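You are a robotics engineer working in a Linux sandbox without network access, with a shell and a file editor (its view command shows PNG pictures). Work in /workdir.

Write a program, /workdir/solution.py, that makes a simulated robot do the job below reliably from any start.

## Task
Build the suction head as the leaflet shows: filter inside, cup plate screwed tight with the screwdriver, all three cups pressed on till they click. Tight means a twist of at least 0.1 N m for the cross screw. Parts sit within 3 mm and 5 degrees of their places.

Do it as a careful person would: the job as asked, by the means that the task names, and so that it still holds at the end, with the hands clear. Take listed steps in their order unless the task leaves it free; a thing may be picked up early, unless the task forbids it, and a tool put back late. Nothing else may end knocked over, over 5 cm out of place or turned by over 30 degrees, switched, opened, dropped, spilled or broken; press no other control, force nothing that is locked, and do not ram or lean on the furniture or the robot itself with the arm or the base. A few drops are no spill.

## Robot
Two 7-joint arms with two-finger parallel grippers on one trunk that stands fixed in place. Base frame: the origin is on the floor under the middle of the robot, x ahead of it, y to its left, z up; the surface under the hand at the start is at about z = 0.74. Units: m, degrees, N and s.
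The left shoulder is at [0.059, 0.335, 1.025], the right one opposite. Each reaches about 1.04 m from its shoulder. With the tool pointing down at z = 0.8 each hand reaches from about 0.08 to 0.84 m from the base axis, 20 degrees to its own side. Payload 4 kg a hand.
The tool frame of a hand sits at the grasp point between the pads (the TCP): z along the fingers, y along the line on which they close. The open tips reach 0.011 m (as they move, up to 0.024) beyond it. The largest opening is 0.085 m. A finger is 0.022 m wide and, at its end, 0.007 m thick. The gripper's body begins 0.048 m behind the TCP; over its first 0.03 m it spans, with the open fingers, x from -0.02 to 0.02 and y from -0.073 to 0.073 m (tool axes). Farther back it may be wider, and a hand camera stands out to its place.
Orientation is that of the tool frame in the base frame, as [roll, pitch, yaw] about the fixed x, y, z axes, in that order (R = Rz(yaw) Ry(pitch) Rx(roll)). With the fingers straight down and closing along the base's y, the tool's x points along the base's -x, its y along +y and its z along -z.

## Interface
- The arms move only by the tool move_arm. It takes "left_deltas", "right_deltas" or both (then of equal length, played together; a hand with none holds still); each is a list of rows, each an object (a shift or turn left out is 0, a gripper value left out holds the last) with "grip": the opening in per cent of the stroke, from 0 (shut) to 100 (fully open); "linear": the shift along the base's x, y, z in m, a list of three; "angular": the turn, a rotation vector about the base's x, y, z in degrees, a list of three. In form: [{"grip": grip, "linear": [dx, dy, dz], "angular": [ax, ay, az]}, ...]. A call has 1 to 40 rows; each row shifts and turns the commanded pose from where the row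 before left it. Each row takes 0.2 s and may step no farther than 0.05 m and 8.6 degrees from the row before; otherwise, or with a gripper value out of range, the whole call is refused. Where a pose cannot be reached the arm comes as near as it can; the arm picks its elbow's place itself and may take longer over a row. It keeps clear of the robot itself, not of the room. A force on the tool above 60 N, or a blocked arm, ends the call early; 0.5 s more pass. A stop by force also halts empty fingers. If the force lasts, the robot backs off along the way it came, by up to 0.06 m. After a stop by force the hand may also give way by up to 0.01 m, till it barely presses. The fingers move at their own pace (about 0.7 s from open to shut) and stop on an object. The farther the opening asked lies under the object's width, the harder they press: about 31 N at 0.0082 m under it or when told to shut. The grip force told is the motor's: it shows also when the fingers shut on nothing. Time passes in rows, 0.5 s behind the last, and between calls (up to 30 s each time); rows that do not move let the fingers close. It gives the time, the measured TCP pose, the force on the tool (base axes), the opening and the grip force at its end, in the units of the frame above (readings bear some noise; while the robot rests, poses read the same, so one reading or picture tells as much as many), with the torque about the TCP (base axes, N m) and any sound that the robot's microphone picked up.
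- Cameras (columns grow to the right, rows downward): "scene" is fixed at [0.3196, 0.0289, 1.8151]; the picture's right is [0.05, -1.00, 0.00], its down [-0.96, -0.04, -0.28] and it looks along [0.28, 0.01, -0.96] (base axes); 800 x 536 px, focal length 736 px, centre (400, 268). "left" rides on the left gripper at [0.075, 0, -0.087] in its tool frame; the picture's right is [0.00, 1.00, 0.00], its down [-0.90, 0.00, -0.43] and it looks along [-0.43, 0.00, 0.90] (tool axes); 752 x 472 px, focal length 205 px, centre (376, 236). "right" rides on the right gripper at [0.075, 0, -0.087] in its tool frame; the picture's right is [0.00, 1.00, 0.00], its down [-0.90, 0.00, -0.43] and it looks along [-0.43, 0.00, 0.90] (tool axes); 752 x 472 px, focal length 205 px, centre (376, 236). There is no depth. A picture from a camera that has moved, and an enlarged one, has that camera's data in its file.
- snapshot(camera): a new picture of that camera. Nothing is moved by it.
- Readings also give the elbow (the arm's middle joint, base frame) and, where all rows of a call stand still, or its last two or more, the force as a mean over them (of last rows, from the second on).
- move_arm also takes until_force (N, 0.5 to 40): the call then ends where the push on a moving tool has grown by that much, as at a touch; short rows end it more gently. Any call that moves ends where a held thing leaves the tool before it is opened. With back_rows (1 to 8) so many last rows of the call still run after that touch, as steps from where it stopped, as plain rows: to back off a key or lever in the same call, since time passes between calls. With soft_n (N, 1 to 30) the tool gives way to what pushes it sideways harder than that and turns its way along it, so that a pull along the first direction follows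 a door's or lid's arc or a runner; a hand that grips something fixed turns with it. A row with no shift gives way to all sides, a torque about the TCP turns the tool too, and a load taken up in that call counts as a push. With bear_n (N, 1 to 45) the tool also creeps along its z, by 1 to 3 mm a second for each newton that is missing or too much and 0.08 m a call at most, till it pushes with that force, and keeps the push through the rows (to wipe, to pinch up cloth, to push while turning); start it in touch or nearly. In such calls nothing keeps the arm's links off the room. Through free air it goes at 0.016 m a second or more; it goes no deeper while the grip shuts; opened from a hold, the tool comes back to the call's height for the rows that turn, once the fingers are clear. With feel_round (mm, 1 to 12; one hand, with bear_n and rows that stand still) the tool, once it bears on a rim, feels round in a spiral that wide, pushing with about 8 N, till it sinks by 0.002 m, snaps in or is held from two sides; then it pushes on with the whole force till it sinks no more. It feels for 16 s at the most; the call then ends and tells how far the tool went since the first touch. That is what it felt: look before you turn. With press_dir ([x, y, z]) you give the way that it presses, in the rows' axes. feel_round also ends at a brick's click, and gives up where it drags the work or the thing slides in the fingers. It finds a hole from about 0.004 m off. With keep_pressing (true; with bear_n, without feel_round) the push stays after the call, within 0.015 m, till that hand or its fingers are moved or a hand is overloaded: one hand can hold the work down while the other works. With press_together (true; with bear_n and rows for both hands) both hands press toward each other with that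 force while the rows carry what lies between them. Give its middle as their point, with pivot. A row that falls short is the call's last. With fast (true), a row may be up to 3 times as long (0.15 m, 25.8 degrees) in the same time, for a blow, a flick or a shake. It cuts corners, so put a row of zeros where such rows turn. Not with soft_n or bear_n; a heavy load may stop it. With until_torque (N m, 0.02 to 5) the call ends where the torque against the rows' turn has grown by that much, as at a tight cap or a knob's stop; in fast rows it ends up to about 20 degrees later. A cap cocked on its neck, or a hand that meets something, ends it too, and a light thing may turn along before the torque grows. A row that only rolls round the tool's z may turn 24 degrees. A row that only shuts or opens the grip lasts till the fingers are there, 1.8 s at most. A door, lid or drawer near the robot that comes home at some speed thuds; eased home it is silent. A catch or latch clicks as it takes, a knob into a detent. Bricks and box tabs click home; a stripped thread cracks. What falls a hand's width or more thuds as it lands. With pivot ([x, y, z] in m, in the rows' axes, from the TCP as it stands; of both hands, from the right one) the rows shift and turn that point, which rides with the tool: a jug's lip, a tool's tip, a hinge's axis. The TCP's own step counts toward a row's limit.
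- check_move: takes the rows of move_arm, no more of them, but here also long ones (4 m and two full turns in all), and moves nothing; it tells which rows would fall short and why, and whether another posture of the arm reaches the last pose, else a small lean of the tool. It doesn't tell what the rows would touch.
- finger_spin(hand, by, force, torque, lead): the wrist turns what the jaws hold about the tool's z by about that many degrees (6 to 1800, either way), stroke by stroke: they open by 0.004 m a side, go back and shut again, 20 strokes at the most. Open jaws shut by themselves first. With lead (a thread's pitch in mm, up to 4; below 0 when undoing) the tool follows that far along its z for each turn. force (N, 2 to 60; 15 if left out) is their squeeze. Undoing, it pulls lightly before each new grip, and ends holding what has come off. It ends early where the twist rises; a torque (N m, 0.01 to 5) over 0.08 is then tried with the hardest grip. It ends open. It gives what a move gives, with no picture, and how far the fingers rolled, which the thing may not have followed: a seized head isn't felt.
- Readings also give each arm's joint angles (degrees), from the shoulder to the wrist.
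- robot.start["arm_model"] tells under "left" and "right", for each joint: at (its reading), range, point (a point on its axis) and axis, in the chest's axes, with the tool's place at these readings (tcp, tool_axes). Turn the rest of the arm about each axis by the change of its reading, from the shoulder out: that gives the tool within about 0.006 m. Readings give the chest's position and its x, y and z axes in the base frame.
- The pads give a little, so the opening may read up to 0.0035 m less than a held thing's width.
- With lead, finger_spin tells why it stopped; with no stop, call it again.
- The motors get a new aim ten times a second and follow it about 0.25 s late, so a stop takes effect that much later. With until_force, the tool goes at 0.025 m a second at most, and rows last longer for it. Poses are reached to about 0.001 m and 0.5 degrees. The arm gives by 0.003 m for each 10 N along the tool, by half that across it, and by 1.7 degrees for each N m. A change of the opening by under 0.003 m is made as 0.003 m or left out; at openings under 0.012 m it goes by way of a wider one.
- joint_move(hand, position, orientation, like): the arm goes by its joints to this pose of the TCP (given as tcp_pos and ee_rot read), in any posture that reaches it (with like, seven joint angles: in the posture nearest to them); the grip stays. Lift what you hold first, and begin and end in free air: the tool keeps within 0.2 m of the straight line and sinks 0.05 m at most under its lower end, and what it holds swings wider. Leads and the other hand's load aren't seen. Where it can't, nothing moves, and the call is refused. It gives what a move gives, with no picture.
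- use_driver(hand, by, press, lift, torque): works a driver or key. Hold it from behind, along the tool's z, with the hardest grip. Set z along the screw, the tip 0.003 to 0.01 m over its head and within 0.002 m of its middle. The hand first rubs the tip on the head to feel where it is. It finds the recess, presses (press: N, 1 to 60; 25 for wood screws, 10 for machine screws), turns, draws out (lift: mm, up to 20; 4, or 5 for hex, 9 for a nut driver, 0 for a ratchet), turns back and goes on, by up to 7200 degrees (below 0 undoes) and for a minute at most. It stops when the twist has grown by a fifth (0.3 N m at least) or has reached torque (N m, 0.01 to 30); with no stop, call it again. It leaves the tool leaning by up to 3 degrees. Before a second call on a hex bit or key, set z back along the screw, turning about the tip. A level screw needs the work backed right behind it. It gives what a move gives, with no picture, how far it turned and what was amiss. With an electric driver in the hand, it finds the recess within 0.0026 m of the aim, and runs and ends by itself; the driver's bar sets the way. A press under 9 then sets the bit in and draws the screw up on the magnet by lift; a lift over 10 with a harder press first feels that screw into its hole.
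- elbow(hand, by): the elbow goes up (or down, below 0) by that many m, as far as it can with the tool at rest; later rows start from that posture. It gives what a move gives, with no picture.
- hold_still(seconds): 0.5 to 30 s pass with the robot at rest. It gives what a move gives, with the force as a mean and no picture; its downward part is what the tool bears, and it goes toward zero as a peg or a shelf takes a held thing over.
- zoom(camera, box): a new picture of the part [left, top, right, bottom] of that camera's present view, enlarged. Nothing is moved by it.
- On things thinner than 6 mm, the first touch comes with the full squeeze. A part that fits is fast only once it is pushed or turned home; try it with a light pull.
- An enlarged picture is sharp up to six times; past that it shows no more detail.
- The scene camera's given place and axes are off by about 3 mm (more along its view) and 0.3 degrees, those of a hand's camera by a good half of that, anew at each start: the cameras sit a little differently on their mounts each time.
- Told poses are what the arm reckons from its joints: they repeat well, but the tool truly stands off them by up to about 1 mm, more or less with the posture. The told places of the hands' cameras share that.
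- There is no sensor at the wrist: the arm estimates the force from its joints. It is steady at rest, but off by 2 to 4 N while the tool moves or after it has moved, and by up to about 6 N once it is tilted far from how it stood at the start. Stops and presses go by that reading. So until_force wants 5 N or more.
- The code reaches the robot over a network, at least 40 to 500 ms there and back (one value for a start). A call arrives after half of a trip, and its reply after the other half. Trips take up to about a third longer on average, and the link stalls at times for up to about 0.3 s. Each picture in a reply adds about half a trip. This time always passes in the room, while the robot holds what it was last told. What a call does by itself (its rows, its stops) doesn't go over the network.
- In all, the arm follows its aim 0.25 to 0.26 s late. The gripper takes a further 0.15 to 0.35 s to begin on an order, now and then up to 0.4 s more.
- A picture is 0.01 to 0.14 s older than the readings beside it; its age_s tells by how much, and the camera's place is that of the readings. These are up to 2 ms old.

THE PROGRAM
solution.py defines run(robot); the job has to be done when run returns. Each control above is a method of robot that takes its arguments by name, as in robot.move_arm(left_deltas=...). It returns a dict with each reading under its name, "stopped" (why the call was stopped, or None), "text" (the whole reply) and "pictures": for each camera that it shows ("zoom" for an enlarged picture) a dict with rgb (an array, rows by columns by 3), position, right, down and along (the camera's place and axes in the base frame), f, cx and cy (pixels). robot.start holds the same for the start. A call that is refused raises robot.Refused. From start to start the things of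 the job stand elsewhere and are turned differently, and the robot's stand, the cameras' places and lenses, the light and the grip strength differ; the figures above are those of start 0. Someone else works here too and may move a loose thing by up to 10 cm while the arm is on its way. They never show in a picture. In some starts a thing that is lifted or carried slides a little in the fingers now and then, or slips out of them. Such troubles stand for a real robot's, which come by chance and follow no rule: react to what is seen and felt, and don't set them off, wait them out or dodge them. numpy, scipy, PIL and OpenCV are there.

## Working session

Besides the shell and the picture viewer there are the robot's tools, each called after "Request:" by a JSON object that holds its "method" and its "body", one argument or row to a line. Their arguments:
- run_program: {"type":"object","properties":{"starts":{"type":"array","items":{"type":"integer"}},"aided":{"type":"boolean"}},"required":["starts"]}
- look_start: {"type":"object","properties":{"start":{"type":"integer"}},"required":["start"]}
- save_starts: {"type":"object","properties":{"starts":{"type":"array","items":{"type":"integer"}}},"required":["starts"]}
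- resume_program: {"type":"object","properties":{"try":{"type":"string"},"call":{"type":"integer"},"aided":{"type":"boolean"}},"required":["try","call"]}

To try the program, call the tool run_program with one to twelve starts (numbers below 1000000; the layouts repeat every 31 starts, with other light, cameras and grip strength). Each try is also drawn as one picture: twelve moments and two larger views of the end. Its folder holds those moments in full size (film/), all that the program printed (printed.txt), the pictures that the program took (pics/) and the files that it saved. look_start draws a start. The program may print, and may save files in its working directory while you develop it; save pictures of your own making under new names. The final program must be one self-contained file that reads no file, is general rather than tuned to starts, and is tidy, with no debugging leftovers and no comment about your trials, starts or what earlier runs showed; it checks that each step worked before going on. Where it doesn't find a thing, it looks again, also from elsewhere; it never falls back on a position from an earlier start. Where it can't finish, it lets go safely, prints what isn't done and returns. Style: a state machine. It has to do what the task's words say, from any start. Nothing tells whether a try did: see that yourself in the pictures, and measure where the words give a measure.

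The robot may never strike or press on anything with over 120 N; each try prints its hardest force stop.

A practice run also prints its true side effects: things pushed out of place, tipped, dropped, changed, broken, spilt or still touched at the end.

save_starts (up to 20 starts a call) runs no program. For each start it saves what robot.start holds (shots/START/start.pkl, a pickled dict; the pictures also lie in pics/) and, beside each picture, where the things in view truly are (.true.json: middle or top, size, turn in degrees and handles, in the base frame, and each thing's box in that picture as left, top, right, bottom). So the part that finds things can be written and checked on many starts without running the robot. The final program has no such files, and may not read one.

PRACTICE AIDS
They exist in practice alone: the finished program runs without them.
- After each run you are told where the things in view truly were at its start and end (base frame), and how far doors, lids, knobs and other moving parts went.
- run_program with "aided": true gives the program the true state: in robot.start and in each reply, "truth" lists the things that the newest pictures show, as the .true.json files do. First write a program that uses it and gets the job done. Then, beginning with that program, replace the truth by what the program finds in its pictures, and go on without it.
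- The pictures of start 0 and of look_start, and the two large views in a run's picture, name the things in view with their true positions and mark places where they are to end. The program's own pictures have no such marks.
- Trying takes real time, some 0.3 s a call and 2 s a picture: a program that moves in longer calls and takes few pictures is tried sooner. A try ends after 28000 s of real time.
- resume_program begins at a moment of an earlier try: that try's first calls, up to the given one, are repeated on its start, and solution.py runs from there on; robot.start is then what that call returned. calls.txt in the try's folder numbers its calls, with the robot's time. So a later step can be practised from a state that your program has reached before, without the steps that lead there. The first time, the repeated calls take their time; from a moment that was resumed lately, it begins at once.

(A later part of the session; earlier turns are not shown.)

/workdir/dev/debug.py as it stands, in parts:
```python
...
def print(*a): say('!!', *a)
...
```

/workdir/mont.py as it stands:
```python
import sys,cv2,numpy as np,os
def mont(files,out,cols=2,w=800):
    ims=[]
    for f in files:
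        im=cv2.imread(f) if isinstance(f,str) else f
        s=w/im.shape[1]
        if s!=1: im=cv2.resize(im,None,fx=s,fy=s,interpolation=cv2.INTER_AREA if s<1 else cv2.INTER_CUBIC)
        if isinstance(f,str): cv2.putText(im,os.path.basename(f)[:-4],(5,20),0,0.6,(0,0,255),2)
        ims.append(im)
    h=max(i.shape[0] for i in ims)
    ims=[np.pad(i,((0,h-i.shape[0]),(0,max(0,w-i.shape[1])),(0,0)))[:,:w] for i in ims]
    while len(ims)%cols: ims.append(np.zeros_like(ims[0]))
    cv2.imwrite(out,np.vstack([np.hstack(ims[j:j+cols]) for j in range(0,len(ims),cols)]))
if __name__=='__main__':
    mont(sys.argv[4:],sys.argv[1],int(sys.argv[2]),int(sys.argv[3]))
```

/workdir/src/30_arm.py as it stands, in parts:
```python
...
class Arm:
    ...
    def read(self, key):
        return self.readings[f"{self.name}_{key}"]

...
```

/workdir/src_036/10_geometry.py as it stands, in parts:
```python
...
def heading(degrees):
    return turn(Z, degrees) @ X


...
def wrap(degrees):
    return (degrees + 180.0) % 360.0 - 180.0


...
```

View /workdir/v/a.png

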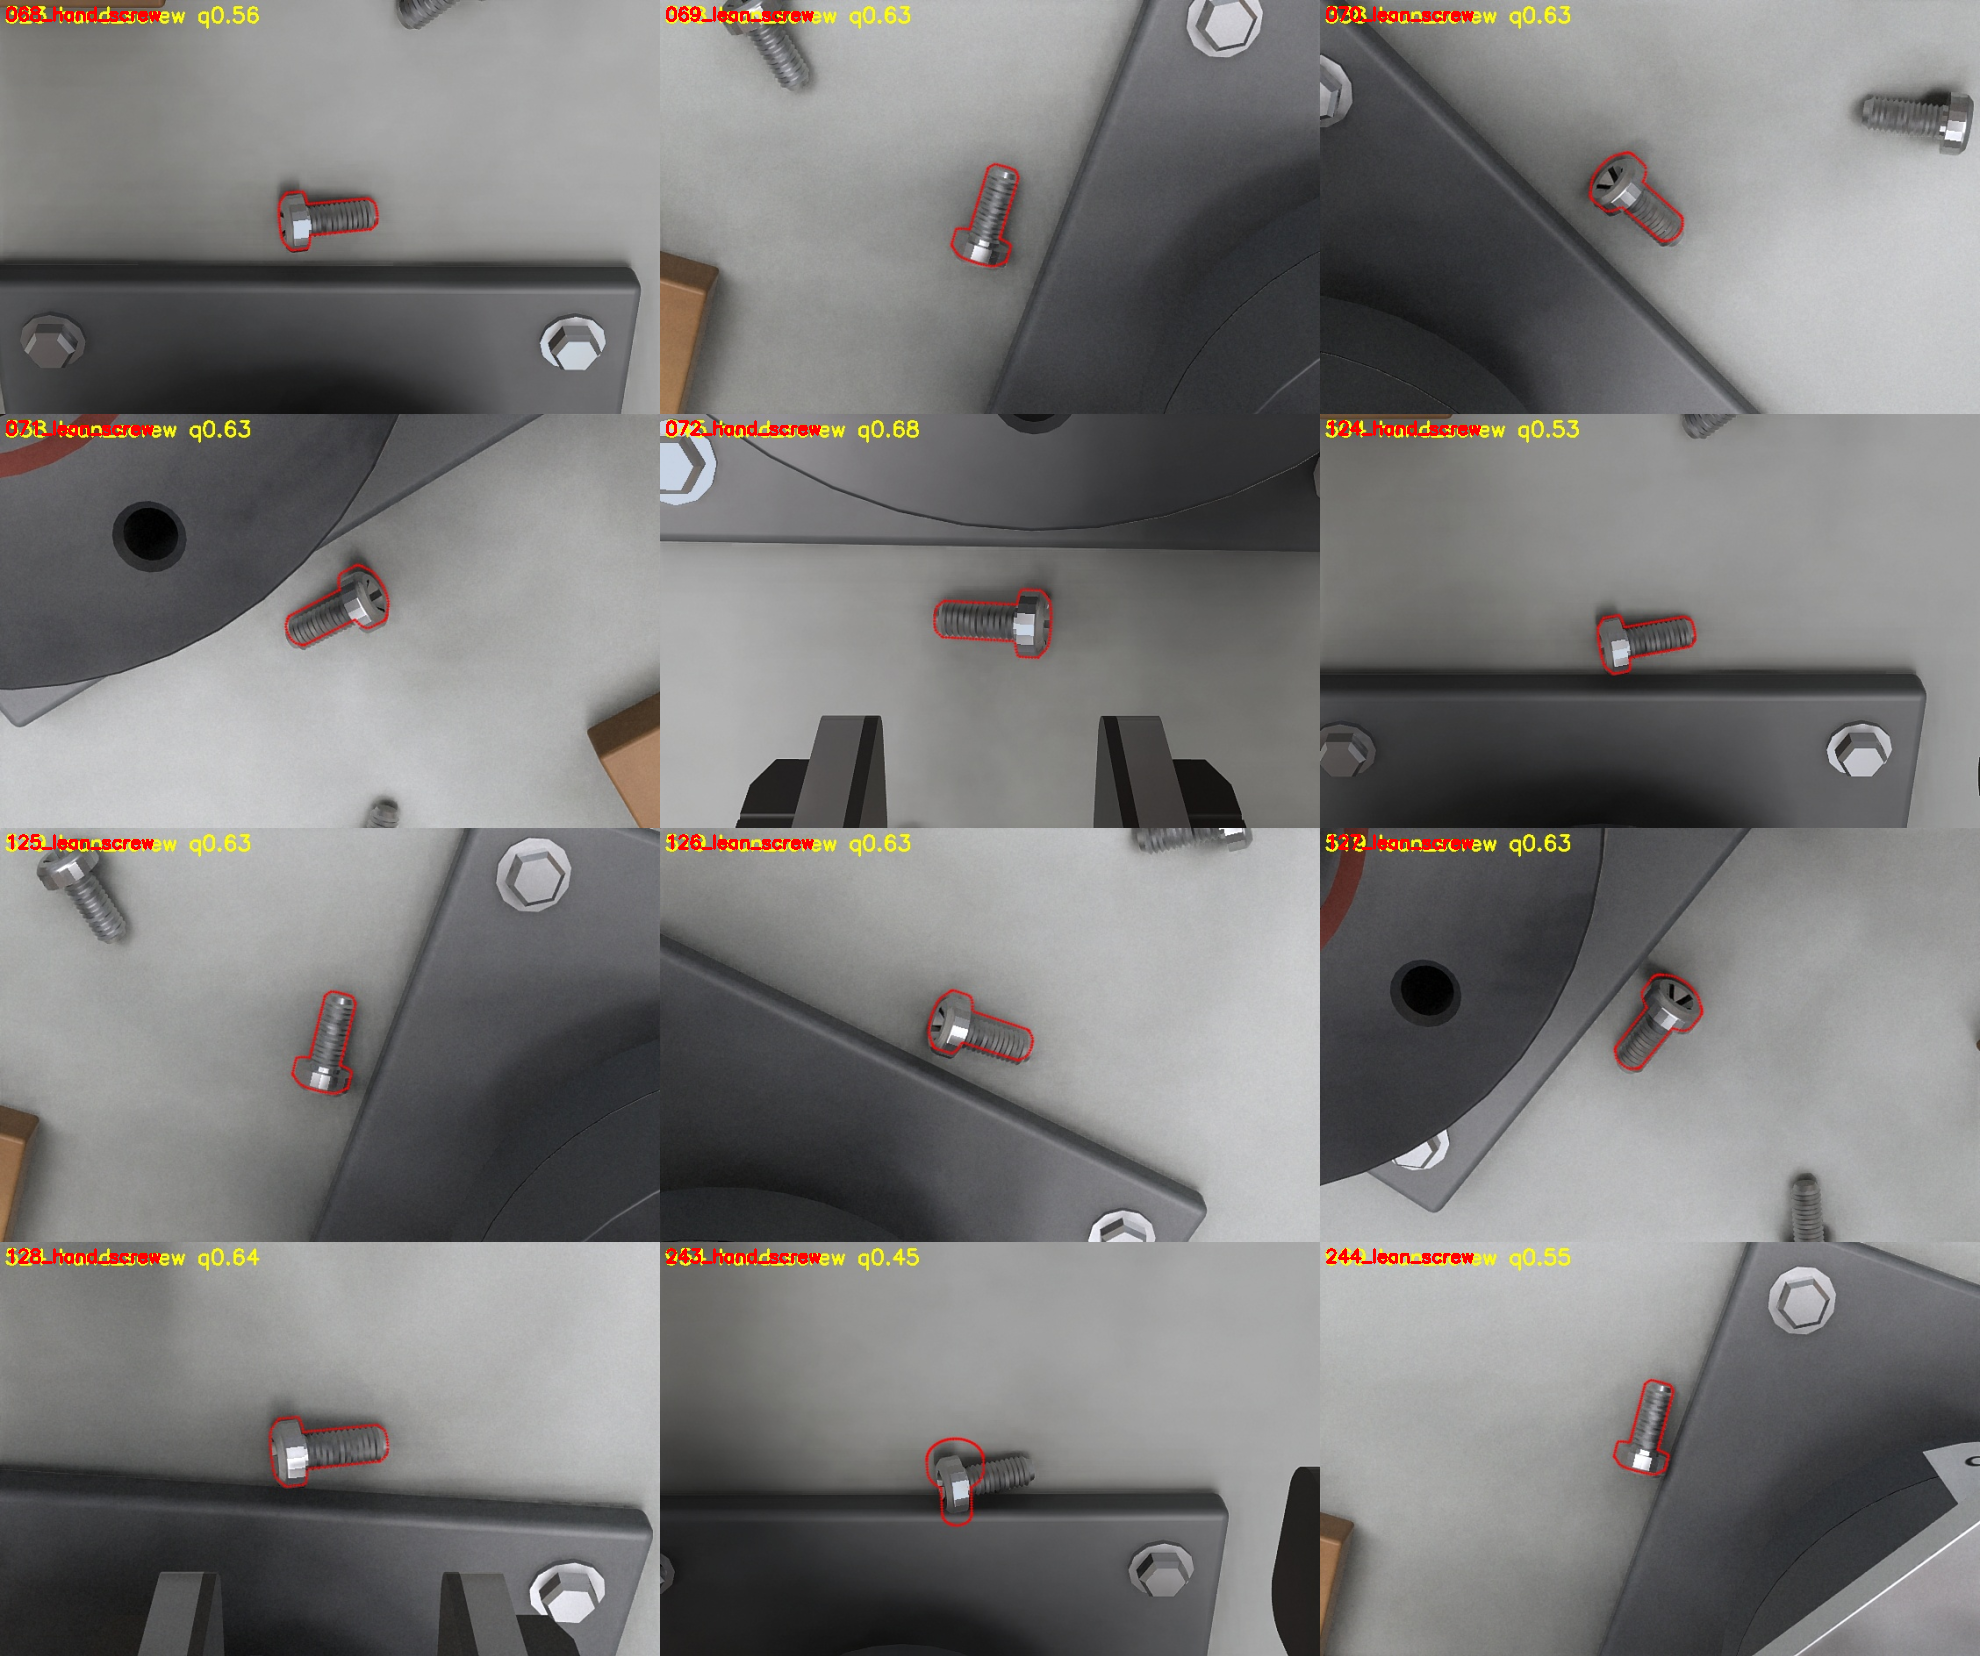

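```bash
cd /workdir; cat > dev/d14.py <<'E'
exec(open('/workdir/dev/lib.py').read())
import re
for f in sorted(sum([glob.glob('/workdir/runs/%s/log.txt'%g) for g in sys.argv[1:]],[])):
    L=open(f).read().split('\n'); H=None; last=None
    for i,l in enumerate(L):
        m=re.search(r'\] housing \[([^\]]*)\]',l)
        if m: H=np.array(m[1].split(),float)
        m=re.search(r'(see\(hand\)|lean) screw q(\S+) at \[([^\]]*)\] tilt (\d+) \| off \[([^\]]*)\] tilt (\d+) yaw (\S+)',l)
        if m and float(m[2])>0.43: last=m
        m=re.search(r'^\[(\d+).*grasp screw (\w+) \[([^\]]*)\] yaw (\S+) lean (\d+)@(\S+) open (\S+) cost (\S+)',l)
        if m and last and H is not None:
            c=next((x for x in L[i:i+8] if 'closed' in x),''); ok=not any('!!' in x and ('did not close' in x or 'met some' in x) for x in L[i:i+6] if int(x[1:].split()[0])<int(m[1])+25)
            mc=re.search(r'closed (\S+) off \[([^\]]*)\]',c)
            p=np.array(last[3].split(),float); off=np.array(last[5].split(),float); tr=p-off/1000; T=np.array(m[3].split(),float)
            lean,laz=float(m[5]),float(m[6]); tip=T-0.023*np.sin(np.radians(lean))*heading(laz)
            d=tr-tip; yaw=float(m[4])
            if (tr-H)[:2].__abs__().max()<0.095 or not ok:
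              print(f[14:-8],m[1],'OK  ' if ok else 'FAIL','at',((tr-H+[0,0,0.075])*1000).round(),'tilt %s/%s'%(last[4],last[6]),'err',off.round(),'slant %3.0f'%wrap(yaw-float(last[7])-90),'lean %2.0f'%lean,'along %.0f across %.0f'%(1000*d@heading(yaw),1000*d@heading(yaw+90)),'open',m[7],'cost',m[8],'closed',mc and mc[1],mc and mc[2])
E
python3 dev/d14.py '035*' '036*' '043*' | cut -c1-210
```

```text
035_start31 354 FAIL at [-1. 35. 84.] tilt 0/0 err [ 1. -1.  8.] slant -124 lean 10 along 1 across 1 open 0.027 cost 4.7 closed 0.0267 -0.1  0.5  0. 
035_start31 4305 OK   at [ 7. 31. 87.] tilt 78/78 err [4. 2. 0.] slant  12 lean 40 along 10 across -2 open 0.027 cost 15.9 closed 0.0093 -0.2 -1.4 -0.4
035_start31 4352 FAIL at [ 5. 31. 87.] tilt 78/78 err [3. 0. 0.] slant -38 lean 40 along -8 across 2 open 0.027 cost 22.4 closed 0.0267  0.3  0.4 -0.2
035_start38 263 FAIL at [ 118. -271.    4.] tilt 180/78 err [-1. -5.  5.] slant -50 lean 20 along 0 across -5 open 0.018 cost 8.1 closed 0.0179 -0.   0.5 -0.8
035_start39 243 OK   at [-57. -92.   4.] tilt 78/78 err [-0. -1.  0.] slant 117 lean 30 along 0 across -1 open 0.022 cost 1.6 closed 0.0113  0.2 -0.6  0.7
035_start42 305 FAIL at [163.   8.   4.] tilt 78/78 err [0. 1. 0.] slant -166 lean 30 along 7 across 2 open 0.022 cost 4.1 closed 0.022 -0.   0.  -0.9
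035_start42 358 FAIL at [163.   9.   4.] tilt 78/78 err [-1.  0.  0.] slant -165 lean 20 along 5 across 2 open 0.022 cost 3.6 closed 0.022  1.9 -0.6  5.5
036_start63 723 FAIL at [ -4. -68.   9.] tilt 119/119 err [-1. -2.  4.] slant -155 lean 10 along -13 across -1 open 0.020 cost 2.1 closed 0.02 -0.5 -0.3 -0. 
036_start63 895 FAIL at [ -4. -68.   9.] tilt 122/119 err [-1. -2.  4.] slant  41 lean 10 along 14 across -1 open 0.018 cost 5.2 closed 0.0179 -0.1 -0.3 -0.2
036_start64 771 FAIL at [ 22. -68.   9.] tilt 122/118 err [ 0. -2.  1.] slant -140 lean 40 along -3 across -1 open 0.018 cost 4.1 closed 0.0181 0.4 0.3 0.1
036_start65 121 FAIL at [  24. -118.    4.] tilt 78/78 err [-1.  1.  0.] slant -69 lean 10 along -9 across -1 open 0.026 cost 21.6 closed 0.0259 -1.  -2.1  6.7
036_start65 203 FAIL at [  29. -119.    4.] tilt 78/78 err [-1.  1.  0.] slant  67 lean 10 along -7 across -0 open 0.026 cost 12.4 closed 0.0259 -3.3 -0.2  4.3
036_start65 247 FAIL at [  31. -116.    4.] tilt 78/78 err [-1.  0.  0.] slant  -4 lean 10 along -6 across -1 open 0.026 cost 10.8 closed 0.0259 0.  0.3 1.2
036_start65 292 FAIL at [  37. -119.    4.] tilt 78/78 err [ 0. -1.  0.] slant -131 lean 10 along 8 across -0 open 0.026 cost 23.2 closed 0.0274  2.6 -0.7  7.3
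036_start65 329 FAIL at [  37. -119.    4.] tilt 78/78 err [-0. -1.  0.] slant -130 lean 10 along 8 across 0 open 0.026 cost 27.5 closed 0.0259  0.7 -0.1  5. 
036_start65 375 FAIL at [  46. -117.    4.] tilt 78/78 err [-1.  0.  0.] slant -40 lean 10 along -6 across -1 open 0.026 cost 14.5 closed 0.0255 1.1 0.3 4.7
036_start65 417 FAIL at [  52. -117.    4.] tilt 78/77 err [ 1. -2.  0.] slant 115 lean 10 along 7 across -1 open 0.026 cost 19.9 closed 0.0259 -0.   0.2  3.9
036_start65 689 FAIL at [ 30. -67.   8.] tilt 52/44 err [-2. -7.  3.] slant 132 lean 30 along 3 across -3 open 0.023 cost 8.2 closed 0.0229  0.4 -0.3 -0.6
036_start65 739 FAIL at [24. 71.  8.] tilt 120/111 err [0. 1. 4.] slant -119 lean 30 along 1 across 2 open 0.023 cost 8.9 closed 0.0229 -0.3 -0.7  0.1
036_start65 896 FAIL at [ 30. -67.   8.] tilt 43/44 err [-0. -2.  3.] slant -51 lean 40 along 3 across 1 open 0.025 cost 12.9 closed 0.0248  1.1 -1.3  2.7
036_start65 1106 FAIL at [14. 74.  4.] tilt 78/78 err [1. 1. 0.] slant  61 lean 20 along 3 across -2 open 0.026 cost 12.7 closed 0.0259 -0.   0.1  0.7
036_start67 678 FAIL at [18. 75.  4.] tilt 78/78 err [-1.  2.  0.] slant -132 lean 20 along -4 across -1 open 0.026 cost 12.6 closed 0.026 -0.3 -0.1  1.6
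036_start67 1018 FAIL at [11. 78.  4.] tilt 78/78 err [-0. -0.  0.] slant  93 lean 20 along 2 across 0 open 0.026 cost 12.7 closed 0.026  0.1 -0.6  0.8
036_start67 1074 FAIL at [ 23. -61.  10.] tilt 78/90 err [-0. -2.  2.] slant 164 lean 40 along -4 across -2 open 0.020 cost 8.6 closed 0.02  1.2 -1.6  3.9
036_start67 1493 FAIL at [ 4. 74.  4.] tilt 78/78 err [1. 1. 0.] slant -103 lean 10 along -6 across 1 open 0.026 cost 17.3 closed 0.026 2.2 0.5 3.7
036_start69 305 FAIL at [21. 76.  4.] tilt 78/78 err [0. 0. 0.] slant -117 lean 40 along 4 across 1 open 0.026 cost 12.1 closed 0.0259 -0.5  0.1  1.7
036_start69 426 FAIL at [15. 73.  4.] tilt 78/78 err [-0.  0.  0.] slant -101 lean 20 along -2 across -0 open 0.026 cost 17.7 closed 0.0259 -0.5 -0.1  1.7
036_start70 573 FAIL at [-75. -14.   9.] tilt 180/180 err [-2.  0.  0.] slant  51 lean 40 along -0 across 0 open 0.018 cost 12.8 closed 0.0179  0.3 -0.3 -0.4
036_start70 628 OK   at [ 21. -52.  12.] tilt 78/78 err [-1. -1.  0.] slant 143 lean 40 along -3 across 1 open 0.015 cost 13.4 closed 0.0104 -0.9  0.1  3. 
036_start70 718 FAIL at [-75. -14.   9.] tilt 78/180 err [ 4. -2. -5.] slant  63 lean 20 along 5 across 1 open 0.018 cost 10.4 closed 0.0179 0.  0.2 1.9
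036_start70 776 FAIL at [-75. -16.   9.] tilt 78/180 err [ 2.  2. -5.] slant 104 lean 20 along 9 across 0 open 0.015 cost 17.2 closed 0.0148  0.1 -1.7  1. 
036_start70 836 FAIL at [-74. -17.   9.] tilt 78/180 err [ 2. -1. -5.] slant  66 lean 40 along 1 across 1 open 0.018 cost 12.6 closed 0.0179 0.1 0.2 2.2
036_start70 890 FAIL at [-74. -18.   9.] tilt 78/180 err [ 2.  2. -5.] slant -108 lean 20 along -4 across 1 open 0.025 cost 24.8 closed 0.0249  0.2 -0.5  1.8
036_start70 960 FAIL at [-74. -18.   9.] tilt 78/180 err [ 2.  2. -5.] slant  70 lean 20 along 1 across -1 open 0.025 cost 24.9 closed 0.0249 -0.1  0.1  2.1
036_start70 1018 FAIL at [-74. -16.   9.] tilt 180/180 err [-1. -1.  0.] slant -83 lean 20 along -0 across -0 open 0.018 cost 15.2 closed 0.0179 0.4 0.1 0.6
036_start70 1077 FAIL at [-74. -16.   9.] tilt 78/180 err [ 2.  2. -5.] slant -109 lean 20 along -2 across 0 open 0.025 cost 24.3 closed 0.0249 -0.6 -0.4  2.4
036_start70 1141 FAIL at [-74. -16.   9.] tilt 78/180 err [ 4. -1. -5.] slant  62 lean 20 along 5 across 1 open 0.018 cost 18.4 closed 0.0179 -0.4 -0.3  2.2
043_start168 181 OK   at [ 92. -90.   4.] tilt 78/78 err [-1.  1.  0.] slant 176 lean 10 along -5 across 1 open 0.018 cost -1.2 closed 0.0104  0.5  0.9 -0.6
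043_start168 345 FAIL at [ -3. -79.   4.] tilt 78/78 err [ 0. -0.  0.] slant -86 lean 10 along -6 across -0 open 0.026 cost 6.1 closed 0.0259 -0.2  1.3  3.6
043_start168 524 FAIL at [ -9. -76.   4.] tilt 78/78 err [-1.  1.  0.] slant 100 lean 20 along 1 across -1 open 0.026 cost 9.7 closed 0.0259 -0.1 -0.2  1. 
043_start168 976 FAIL at [-17. -72.   4.] tilt 78/77 err [ 0. -0.  0.] slant -61 lean 20 along -5 across 0 open 0.026 cost 22.1 closed 0.0259  0.9 -0.7  1.1
043_start168 1136 FAIL at [-23. -72.   4.] tilt 78/78 err [ 1. -1.  0.] slant -76 lean 40 along 4 across -1 open 0.026 cost 12.1 closed 0.0259 0.4 0.4 1.4
043_start51 139 OK   at [ 86. -37.   4.] tilt 78/78 err [-1.  2.  0.] slant -33 lean 10 along 13 across 1 open 0.018 cost 3.0 closed 0.0107  0.2 -0.1  0.4
043_start62 318 FAIL at [ 35. -83.   4.] tilt 78/78 err [1. 0. 0.] slant  12 lean 20 along 8 across -1 open 0.020 cost 2.9 closed 0.02  0.5 -1.6  5.2
043_start62 371 FAIL at [ 32. -78.   4.] tilt 78/78 err [-0. -2.  0.] slant -83 lean 20 along 4 across -1 open 0.026 cost 7.6 closed 0.026 -0.   0.2  0.9
043_start62 424 FAIL at [ 39. -76.   4.] tilt 78/78 err [ 1. -1.  0.] slant 114 lean 30 along 1 across -1 open 0.026 cost 13.9 closed 0.026 -0.4 -0.3  1.2
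043_start62 477 FAIL at [ 47. -74.   4.] tilt 78/78 err [ 0. -2.  0.] slant -75 lean 20 along 5 across -0 open 0.026 cost 13.6 closed 0.026 -0.4 -0.1  1.6
043_start62 592 FAIL at [ 53. -69.   4.] tilt 78/78 err [ 1. -2.  0.] slant 104 lean 20 along -7 across -1 open 0.026 cost 23.7 closed 0.026 -0.  -0.   1.4
043_start62 648 FAIL at [ 60. -69.   4.] tilt 78/78 err [ 1. -2.  0.] slant -60 lean 10 along 8 across -1 open 0.026 cost 8.9 closed 0.026  1.9 -1.1  3.9
043_start62 701 FAIL at [ 68. -68.   4.] tilt 78/78 err [ 1. -1.  0.] slant 107 lean 10 along -7 across -0 open 0.026 cost 10.8 closed 0.026  0.2 -2.1  3.4
043_start62 753 FAIL at [ 74. -66.   4.] tilt 78/78 err [ 1. -2.  0.] slant -32 lean  0 along 7 across -3 open 0.025 cost 7.4 closed 0.0249 -0.3 -0.2 -1. 
043_start62 804 FAIL at [ 72. -72.   4.] tilt 78/77 err [-0. -1.  0.] slant -60 lean 30 along -1 across -1 open 0.026 cost 8.5 closed 0.026 -0.6  0.5  0.8
043_start62 969 FAIL at [ 77. -66.   4.] tilt 78/78 err [-0. -2.  0.] slant -44 lean  0 along 5 across -3 open 0.023 cost 9.4 closed 0.0229 -0.4 -0.4 -0.8
043_start62 1020 OK   at [ 75. -72.   4.] tilt 78/78 err [-0. -2.  0.] slant -46 lean 10 along 4 across -2 open 0.023 cost 7.3 closed 0.0103 -0.2 -1.1  0.1
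```

```bash
cd /workdir; for spec in "043_start62 318 392" "043_start168 345 361" "043_start168 524 541" "036_start69 305 325"; do set -- $spec; echo "== $1"; awk -v a=$2 -v b=$3 '$1>=a && $1<=b' runs/$1/moves.txt | grep -v hold_still | cut -c1-200 | head -24; done
```

```text
== 043_start62
319 move_arm left 5 {} [] [0.6281, -0.0078, 0.8102] [-179.8, 19.8, -109.5] F [0.9, -0.8, 0.4] w 0.0205 0.1 [28.3, 72.0, -42.7, 38.7, 57.4, 90.0, 54.0] 
321 move_arm left 3 {} [] [0.6282, -0.0076, 0.8109] [179.7, 20.3, -109.7] F [0.6, 0.4, -0.8] w 0.0205 0.0 [28.9, 72.5, -42.4, 37.3, 57.5, 91.1, 54.7] 
323 move_arm left 3 {} [] [0.6292, -0.008, 0.8112] [-179.7, 20.2, -110.0] F [1.0, 0.1, 0.7] w 0.0205 0.0 [28.6, 72.0, -42.5, 38.5, 57.7, 90.2, 54.4] 
324 move_arm left 14 {'until_force': 10} [] [0.6275, -0.008, 0.7664] [-179.9, 19.8, -109.5] F [-1.8, 1.0, 3.4] w 0.0205 0.4 [27.9, 75.4, -43.4, 40.0, 59.6, 86.9, 51.8] 
325 move_arm left 7 {'until_force': 5} [] [0.6274, -0.0079, 0.7664] [180.0, 19.8, -109.5] F [-0.8, 0.7, 1.7] w 0.0205 0.0 [27.9, 75.4, -43.3, 40.0, 59.4, 86.8, 51.8] stopped in row 7 (left hand): the 
326 move_arm left 3 {} [] [0.6274, -0.0083, 0.7672] [-179.9, 19.8, -109.5] F [0.4, 1.3, -0.3] w 0.0205 0.0 [27.9, 75.3, -43.3, 40.1, 59.4, 86.9, 51.9] 
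328 move_arm left 3 {} [] [0.6286, -0.0076, 0.7672] [-179.9, 19.8, -109.5] F [0.1, 0.1, -0.7] w 0.0205 0.2 [27.9, 75.4, -43.3, 39.8, 59.4, 86.9, 52.1] 
330 move_arm left 1 {} [{'grip': 0.0}] [0.629, -0.0093, 0.7711] [179.7, 19.8, -109.7] F [-0.1, -0.3, 6.0] w 0.0 32.5 [28.4, 75.5, -43.3, 38.4, 59.2, 87.9, 53.0] 
331 move_arm left 1 {} [{'grip': 23.52941176470588}] [0.629, -0.0093, 0.7711] [179.5, 19.8, -109.7] F [1.0, 0.3, -0.3] w 0.02 0.0 [28.5, 75.7, -43.2, 37.9, 59.1, 88.2, 53.3] 
332 move_arm left 9 {} [] [0.6294, -0.008, 0.8174] [179.6, 19.8, -109.7] F [-0.2, 0.3, -0.7] w 0.02 0.0 [28.8, 72.3, -43.2, 36.4, 57.6, 91.9, 55.4] 
336 move_arm left 31 {} [] [0.5996, 0.0918, 0.8961] [-179.9, 0.2, 0.0] F [0.1, -0.8, -1.0] w 0.02 0.0 [6.0, 51.2, -39.8, 65.4, 31.3, 73.7, -43.3] 
341 move_arm left 15 {} [] [0.2804, 0.5501, 0.9506] [-179.7, -0.4, -90.0] F [1.3, -0.5, -1.2] w 0.02 0.0 [-104.7, 41.6, -94.9, 116.2, 43.2, 73.4, 83.4] 
345 move_arm left 1 {} [{'grip': 99.99999999999999}] [0.2807, 0.5499, 0.9506] [-179.8, -0.3, -90.0] F [0.4, -0.8, -0.6] w 0.0847 0.1 [-104.5, 41.5, -94.8, 116.2, 43.2, 73.5, 83.3] 
347 move_arm left 26 {} [] [0.6309, 0.0105, 0.8646] [-179.8, 0.1, -166.9] F [0.8, -0.1, 0.2] w 0.0847 0.1 [10.7, 69.3, -67.1, 47.8, 59.7, 87.9, 113.2] 
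351 move_arm left 30 {} [] [0.6307, 0.0101, 0.8244] [179.8, 0.0, -66.2] F [-0.6, 0.5, -0.4] w 0.0847 0.0 [12.1, 68.3, -54.5, 50.2, 50.1, 79.8, 14.7] 
355 move_arm left 30 {} [] [0.6304, 0.0101, 0.8639] [-180.0, 0.0, 33.2] F [-0.1, 0.7, -0.2] w 0.0847 0.0 [16.4, 61.6, -39.1, 47.8, 34.4, 79.2, -78.0] 
358 move_arm right 1 {} [{'grip': 29.41176470588235}] [0.1141, -0.6797, 0.9499] [179.9, 0.3, 50.1] F [1.4, 0.8, -1.4] w 0.0249 0.1 [-59.2, 13.0, 26.7, 112.2, -6.9, 56.1, 139.2] 
360 move_arm left 29 {} [] [0.2796, 0.5503, 0.9498] [-180.0, 0.0, -89.9] F [0.8, -1.2, -0.1] w 0.0847 0.1 [-100.3, 54.5, -105.6, 116.5, 51.8, 86.4, 70.1] 
361 move_arm right 8 {} [] [0.2799, -0.5495, 0.9498] [-179.7, 0.2, 89.9] F [0.6, -0.4, -0.7] w 0.0249 0.2 [-36.9, 7.4, 8.9, 118.2, -0.9, 54.6, 136.2] 
363 move_arm right 17 {} [] [0.6295, -0.0233, 0.8358] [179.6, -20.0, 87.3] F [1.9, 1.0, -0.7] w 0.0249 0.1 [15.5, 51.6, -8.3, 69.6, -15.0, 51.7, 75.6] 
365 move_arm right 21 {} [] [0.6335, 0.0136, 0.876] [-179.8, -0.1, 28.1] F [2.5, 0.7, -0.7] w 0.0249 0.1 [35.3, 58.6, 14.3, 42.6, -12.6, 79.7, 2.7] 
369 move_arm right 35 {} [] [0.6336, 0.0006, 0.8151] [179.8, 20.0, -79.6] F [1.6, 1.5, 0.0] w 0.0249 0.0 [31.1, 59.0, 24.4, 60.0, -44.5, 67.9, -78.8] 
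372 move_arm right 3 {} [] [0.6325, 0.0018, 0.8111] [179.8, 20.0, -79.2] F [1.7, 0.8, 0.1] w 0.0249 0.0 [31.1, 59.2, 24.2, 60.1, -44.5, 67.7, -78.3] 
374 move_arm right 3 {} [] [0.6337, 0.0013, 0.8104] [179.8, 20.0, -79.2] F [1.4, 0.9, -0.4] w 0.0249 0.0 [31.0, 59.4, 24.2, 59.9, -44.6, 67.7, -78.3] 
== 043_start168
346 move_arm right 3 {} [] [0.647, 0.0525, 0.8108] [-179.9, -9.7, 91.4] F [-0.4, -0.2, 1.3] w 0.0256 0.1 [18.4, 67.8, -36.4, 43.5, 26.7, 70.0, 50.3] 
348 move_arm right 3 {} [] [0.6478, 0.0523, 0.8107] [179.7, -10.2, 91.4] F [-2.0, 0.6, 1.4] w 0.0256 0.0 [17.9, 67.4, -36.6, 44.7, 26.7, 68.7, 50.3] 
350 move_arm right 3 {} [] [0.6474, 0.0523, 0.8106] [-179.8, -10.1, 91.4] F [-1.7, -0.4, 1.6] w 0.0256 0.0 [18.1, 67.8, -36.7, 43.8, 26.5, 69.6, 50.5] 
351 move_arm right 14 {'until_force': 10} [] [0.6474, 0.0518, 0.7655] [-179.8, -10.1, 91.4] F [-0.1, 0.7, 2.3] w 0.0256 0.1 [18.0, 70.8, -35.6, 45.7, 27.1, 64.9, 50.5] 
352 move_arm right 7 {'until_force': 5} [] [0.6479, 0.052, 0.7651] [-179.9, -10.1, 91.3] F [-2.5, -0.8, 5.8] w 0.0256 0.2 [18.0, 70.8, -35.5, 45.6, 27.1, 64.8, 50.4] 
354 move_arm right 3 {} [] [0.6477, 0.052, 0.7651] [179.8, -10.1, 91.8] F [-0.9, 0.4, 4.3] w 0.0256 0.1 [17.9, 70.6, -35.5, 46.2, 27.3, 64.3, 50.6] 
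356 move_arm right 3 {} [] [0.6477, 0.052, 0.7651] [179.8, -10.1, 91.8] F [-0.9, 0.3, 4.3] w 0.0256 0.1 [17.9, 70.6, -35.6, 46.2, 27.3, 64.3, 50.6] 
358 move_arm right 3 {} [] [0.647, 0.0527, 0.7651] [-179.9, -9.5, 91.2] F [-0.3, -0.9, 2.8] w 0.0259 1.0 [18.5, 70.8, -35.1, 45.4, 27.3, 65.2, 49.9] 
359 move_arm right 1 {} [{'grip': 0.0}] [0.6483, 0.0534, 0.7695] [180.0, -9.9, 91.1] F [1.3, -0.4, 7.6] w 0.004 26.2 [18.3, 70.5, -35.3, 45.4, 27.1, 65.2, 50.0] 
360 move_arm right 1 {} [{'grip': 30.588235294117645}] [0.6472, 0.0536, 0.7694] [180.0, -9.9, 91.1] F [-1.1, -0.2, 0.3] w 0.0259 0.1 [18.3, 70.4, -35.3, 45.6, 27.0, 65.1, 49.9] 
361 move_arm right 9 {} [] [0.6467, 0.0526, 0.8147] [180.0, -9.9, 91.1] F [-0.4, -1.3, 0.3] w 0.0259 0.1 [18.4, 67.1, -35.8, 44.2, 25.9, 69.4, 50.2] 
== 043_start168
525 move_arm left 5 {} [] [0.6402, 0.0555, 0.8107] [180.0, 20.3, -86.8] F [0.1, -1.0, 1.9] w 0.0264 0.1 [20.7, 79.3, -67.9, 32.5, 77.9, 103.9, 37.4] 
527 move_arm left 3 {} [] [0.6414, 0.0563, 0.8109] [-179.9, 19.9, -87.3] F [0.0, -1.3, 1.2] w 0.0264 0.0 [20.1, 79.1, -68.2, 33.6, 77.8, 103.3, 37.4] 
529 move_arm left 3 {} [] [0.6406, 0.0562, 0.8107] [-179.9, 19.8, -86.8] F [-0.2, -1.1, 0.9] w 0.0264 0.0 [20.1, 79.1, -68.1, 33.6, 77.7, 103.4, 36.9] 
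530 move_arm left 14 {'until_force': 10} [] [0.6402, 0.056, 0.7663] [180.0, 20.4, -86.8] F [0.9, -0.7, 0.8] w 0.0264 0.1 [20.0, 82.9, -68.4, 34.3, 79.8, 100.8, 35.5] 
531 move_arm left 7 {'until_force': 5} [] [0.6407, 0.0557, 0.7659] [-179.8, 20.5, -86.6] F [0.4, -0.6, 0.6] w 0.0264 0.1 [20.2, 82.9, -68.1, 34.2, 79.7, 100.7, 35.4] stopped in row 7 (left hand): the 
532 move_arm left 3 {} [] [0.641, 0.0556, 0.767] [179.7, 20.4, -86.8] F [-0.2, -2.6, -0.1] w 0.0264 0.1 [20.4, 82.9, -68.1, 33.2, 79.5, 101.1, 36.2] 
534 move_arm left 3 {} [] [0.6408, 0.0565, 0.7673] [179.8, 19.9, -87.3] F [-0.7, -1.4, 0.1] w 0.0264 0.0 [19.5, 82.6, -68.4, 35.0, 79.4, 100.4, 35.8] 
536 move_arm left 3 {} [] [0.64, 0.056, 0.7667] [-179.7, 20.0, -87.1] F [0.4, -2.1, -0.9] w 0.0264 0.0 [19.4, 82.4, -68.3, 36.0, 79.5, 100.1, 34.9] 
538 move_arm left 3 {} [] [0.6409, 0.0561, 0.7668] [-179.7, 20.0, -86.6] F [-0.3, -1.9, 0.1] w 0.0264 0.0 [19.6, 82.5, -68.2, 35.2, 79.4, 100.2, 35.0] 
539 move_arm left 1 {} [{'grip': 0.0}] [0.6418, 0.0562, 0.7681] [-179.8, 20.0, -86.6] F [0.7, -0.9, 2.6] w 0.004 26.6 [19.8, 82.5, -68.1, 34.5, 79.3, 100.4, 35.5] 
540 move_arm left 1 {} [{'grip': 30.588235294117645}] [0.6407, 0.0558, 0.7669] [-179.9, 20.0, -86.6] F [-0.3, 0.0, 0.2] w 0.0259 0.1 [19.7, 82.6, -68.1, 34.9, 79.2, 100.3, 35.2] 
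541 move_arm left 9 {} [] [0.6412, 0.0559, 0.8173] [-179.8, 20.0, -86.6] F [-0.6, -0.9, 0.3] w 0.0259 0.1 [20.6, 78.6, -67.5, 32.5, 77.2, 103.9, 37.6] 
== 036_start69
306 move_arm left 3 {} [] [0.6689, 0.2193, 0.8161] [-179.9, -40.0, -87.7] F [-0.8, 1.0, -0.6] w 0.0259 0.1 [-24.1, 63.7, -34.5, 68.5, -11.4, 56.1, 100.7] 
308 move_arm left 3 {} [] [0.6693, 0.2197, 0.8161] [-179.9, -40.0, -87.2] F [-1.3, 0.1, -0.8] w 0.0259 0.0 [-24.2, 63.6, -34.5, 68.8, -11.6, 55.6, 100.4] 
310 move_arm left 3 {} [] [0.6693, 0.2197, 0.8163] [-179.9, -40.0, -87.7] F [-1.3, -1.0, -1.3] w 0.0259 0.0 [-24.1, 63.7, -34.5, 68.3, -11.4, 56.2, 100.7] 
311 move_arm left 19 {'until_force': 10} [] [0.6715, 0.1772, 0.7655] [-179.9, -40.0, -87.7] F [-0.4, 2.5, 2.5] w 0.0265 0.6 [-20.1, 68.3, -34.2, 69.2, -11.2, 49.4, 100.5] 
312 move_arm left 7 {'until_force': 5} [] [0.6713, 0.1772, 0.7656] [-179.9, -40.0, -87.7] F [-0.6, 1.5, 0.9] w 0.0259 0.2 [-20.2, 68.4, -34.2, 69.2, -11.1, 49.4, 100.5] stopped in row 7 (left hand): t
313 move_arm left 3 {} [] [0.6712, 0.1755, 0.7664] [-179.9, -40.0, -87.7] F [-1.3, 0.4, -0.8] w 0.0259 0.1 [-20.1, 68.2, -34.3, 69.4, -11.2, 49.2, 100.4] 
315 move_arm left 3 {} [] [0.6712, 0.1771, 0.7664] [-179.9, -40.0, -87.2] F [-1.3, 0.0, -2.4] w 0.0259 0.0 [-20.3, 68.1, -34.3, 69.8, -11.3, 48.7, 100.3] 
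317 move_arm left 3 {} [] [0.6708, 0.1763, 0.7664] [-179.9, -40.1, -87.7] F [-2.3, 0.5, -1.3] w 0.0259 0.0 [-20.1, 68.2, -34.3, 69.3, -11.2, 49.3, 100.4] 
319 move_arm left 1 {} [{'grip': 0.0}] [0.6719, 0.1768, 0.7681] [-179.7, -40.1, -87.8] F [-0.9, 0.6, 1.5] w 0.0041 32.0 [-20.2, 68.1, -34.4, 69.3, -11.2, 49.3, 100.5] 
320 move_arm left 1 {} [{'grip': 30.588235294117645}] [0.6707, 0.1765, 0.7662] [179.8, -40.1, -87.4] F [0.1, -0.5, -1.0] w 0.0259 0.0 [-20.1, 68.3, -34.2, 69.2, -11.2, 49.5, 100.3] 
321 move_arm left 6 {} [] [0.6709, 0.1893, 0.7823] [179.8, -40.1, -87.4] F [-0.8, -0.2, -1.4] w 0.0259 0.1 [-21.3, 66.8, -34.4, 69.0, -11.1, 51.5, 100.1] 
322 move_arm left 9 {} [] [0.6705, 0.1895, 0.8324] [179.9, -40.1, -87.4] F [-1.0, 0.4, -2.1] w 0.0259 0.2 [-21.6, 62.2, -35.1, 68.7, -11.6, 55.4, 97.4] 
```

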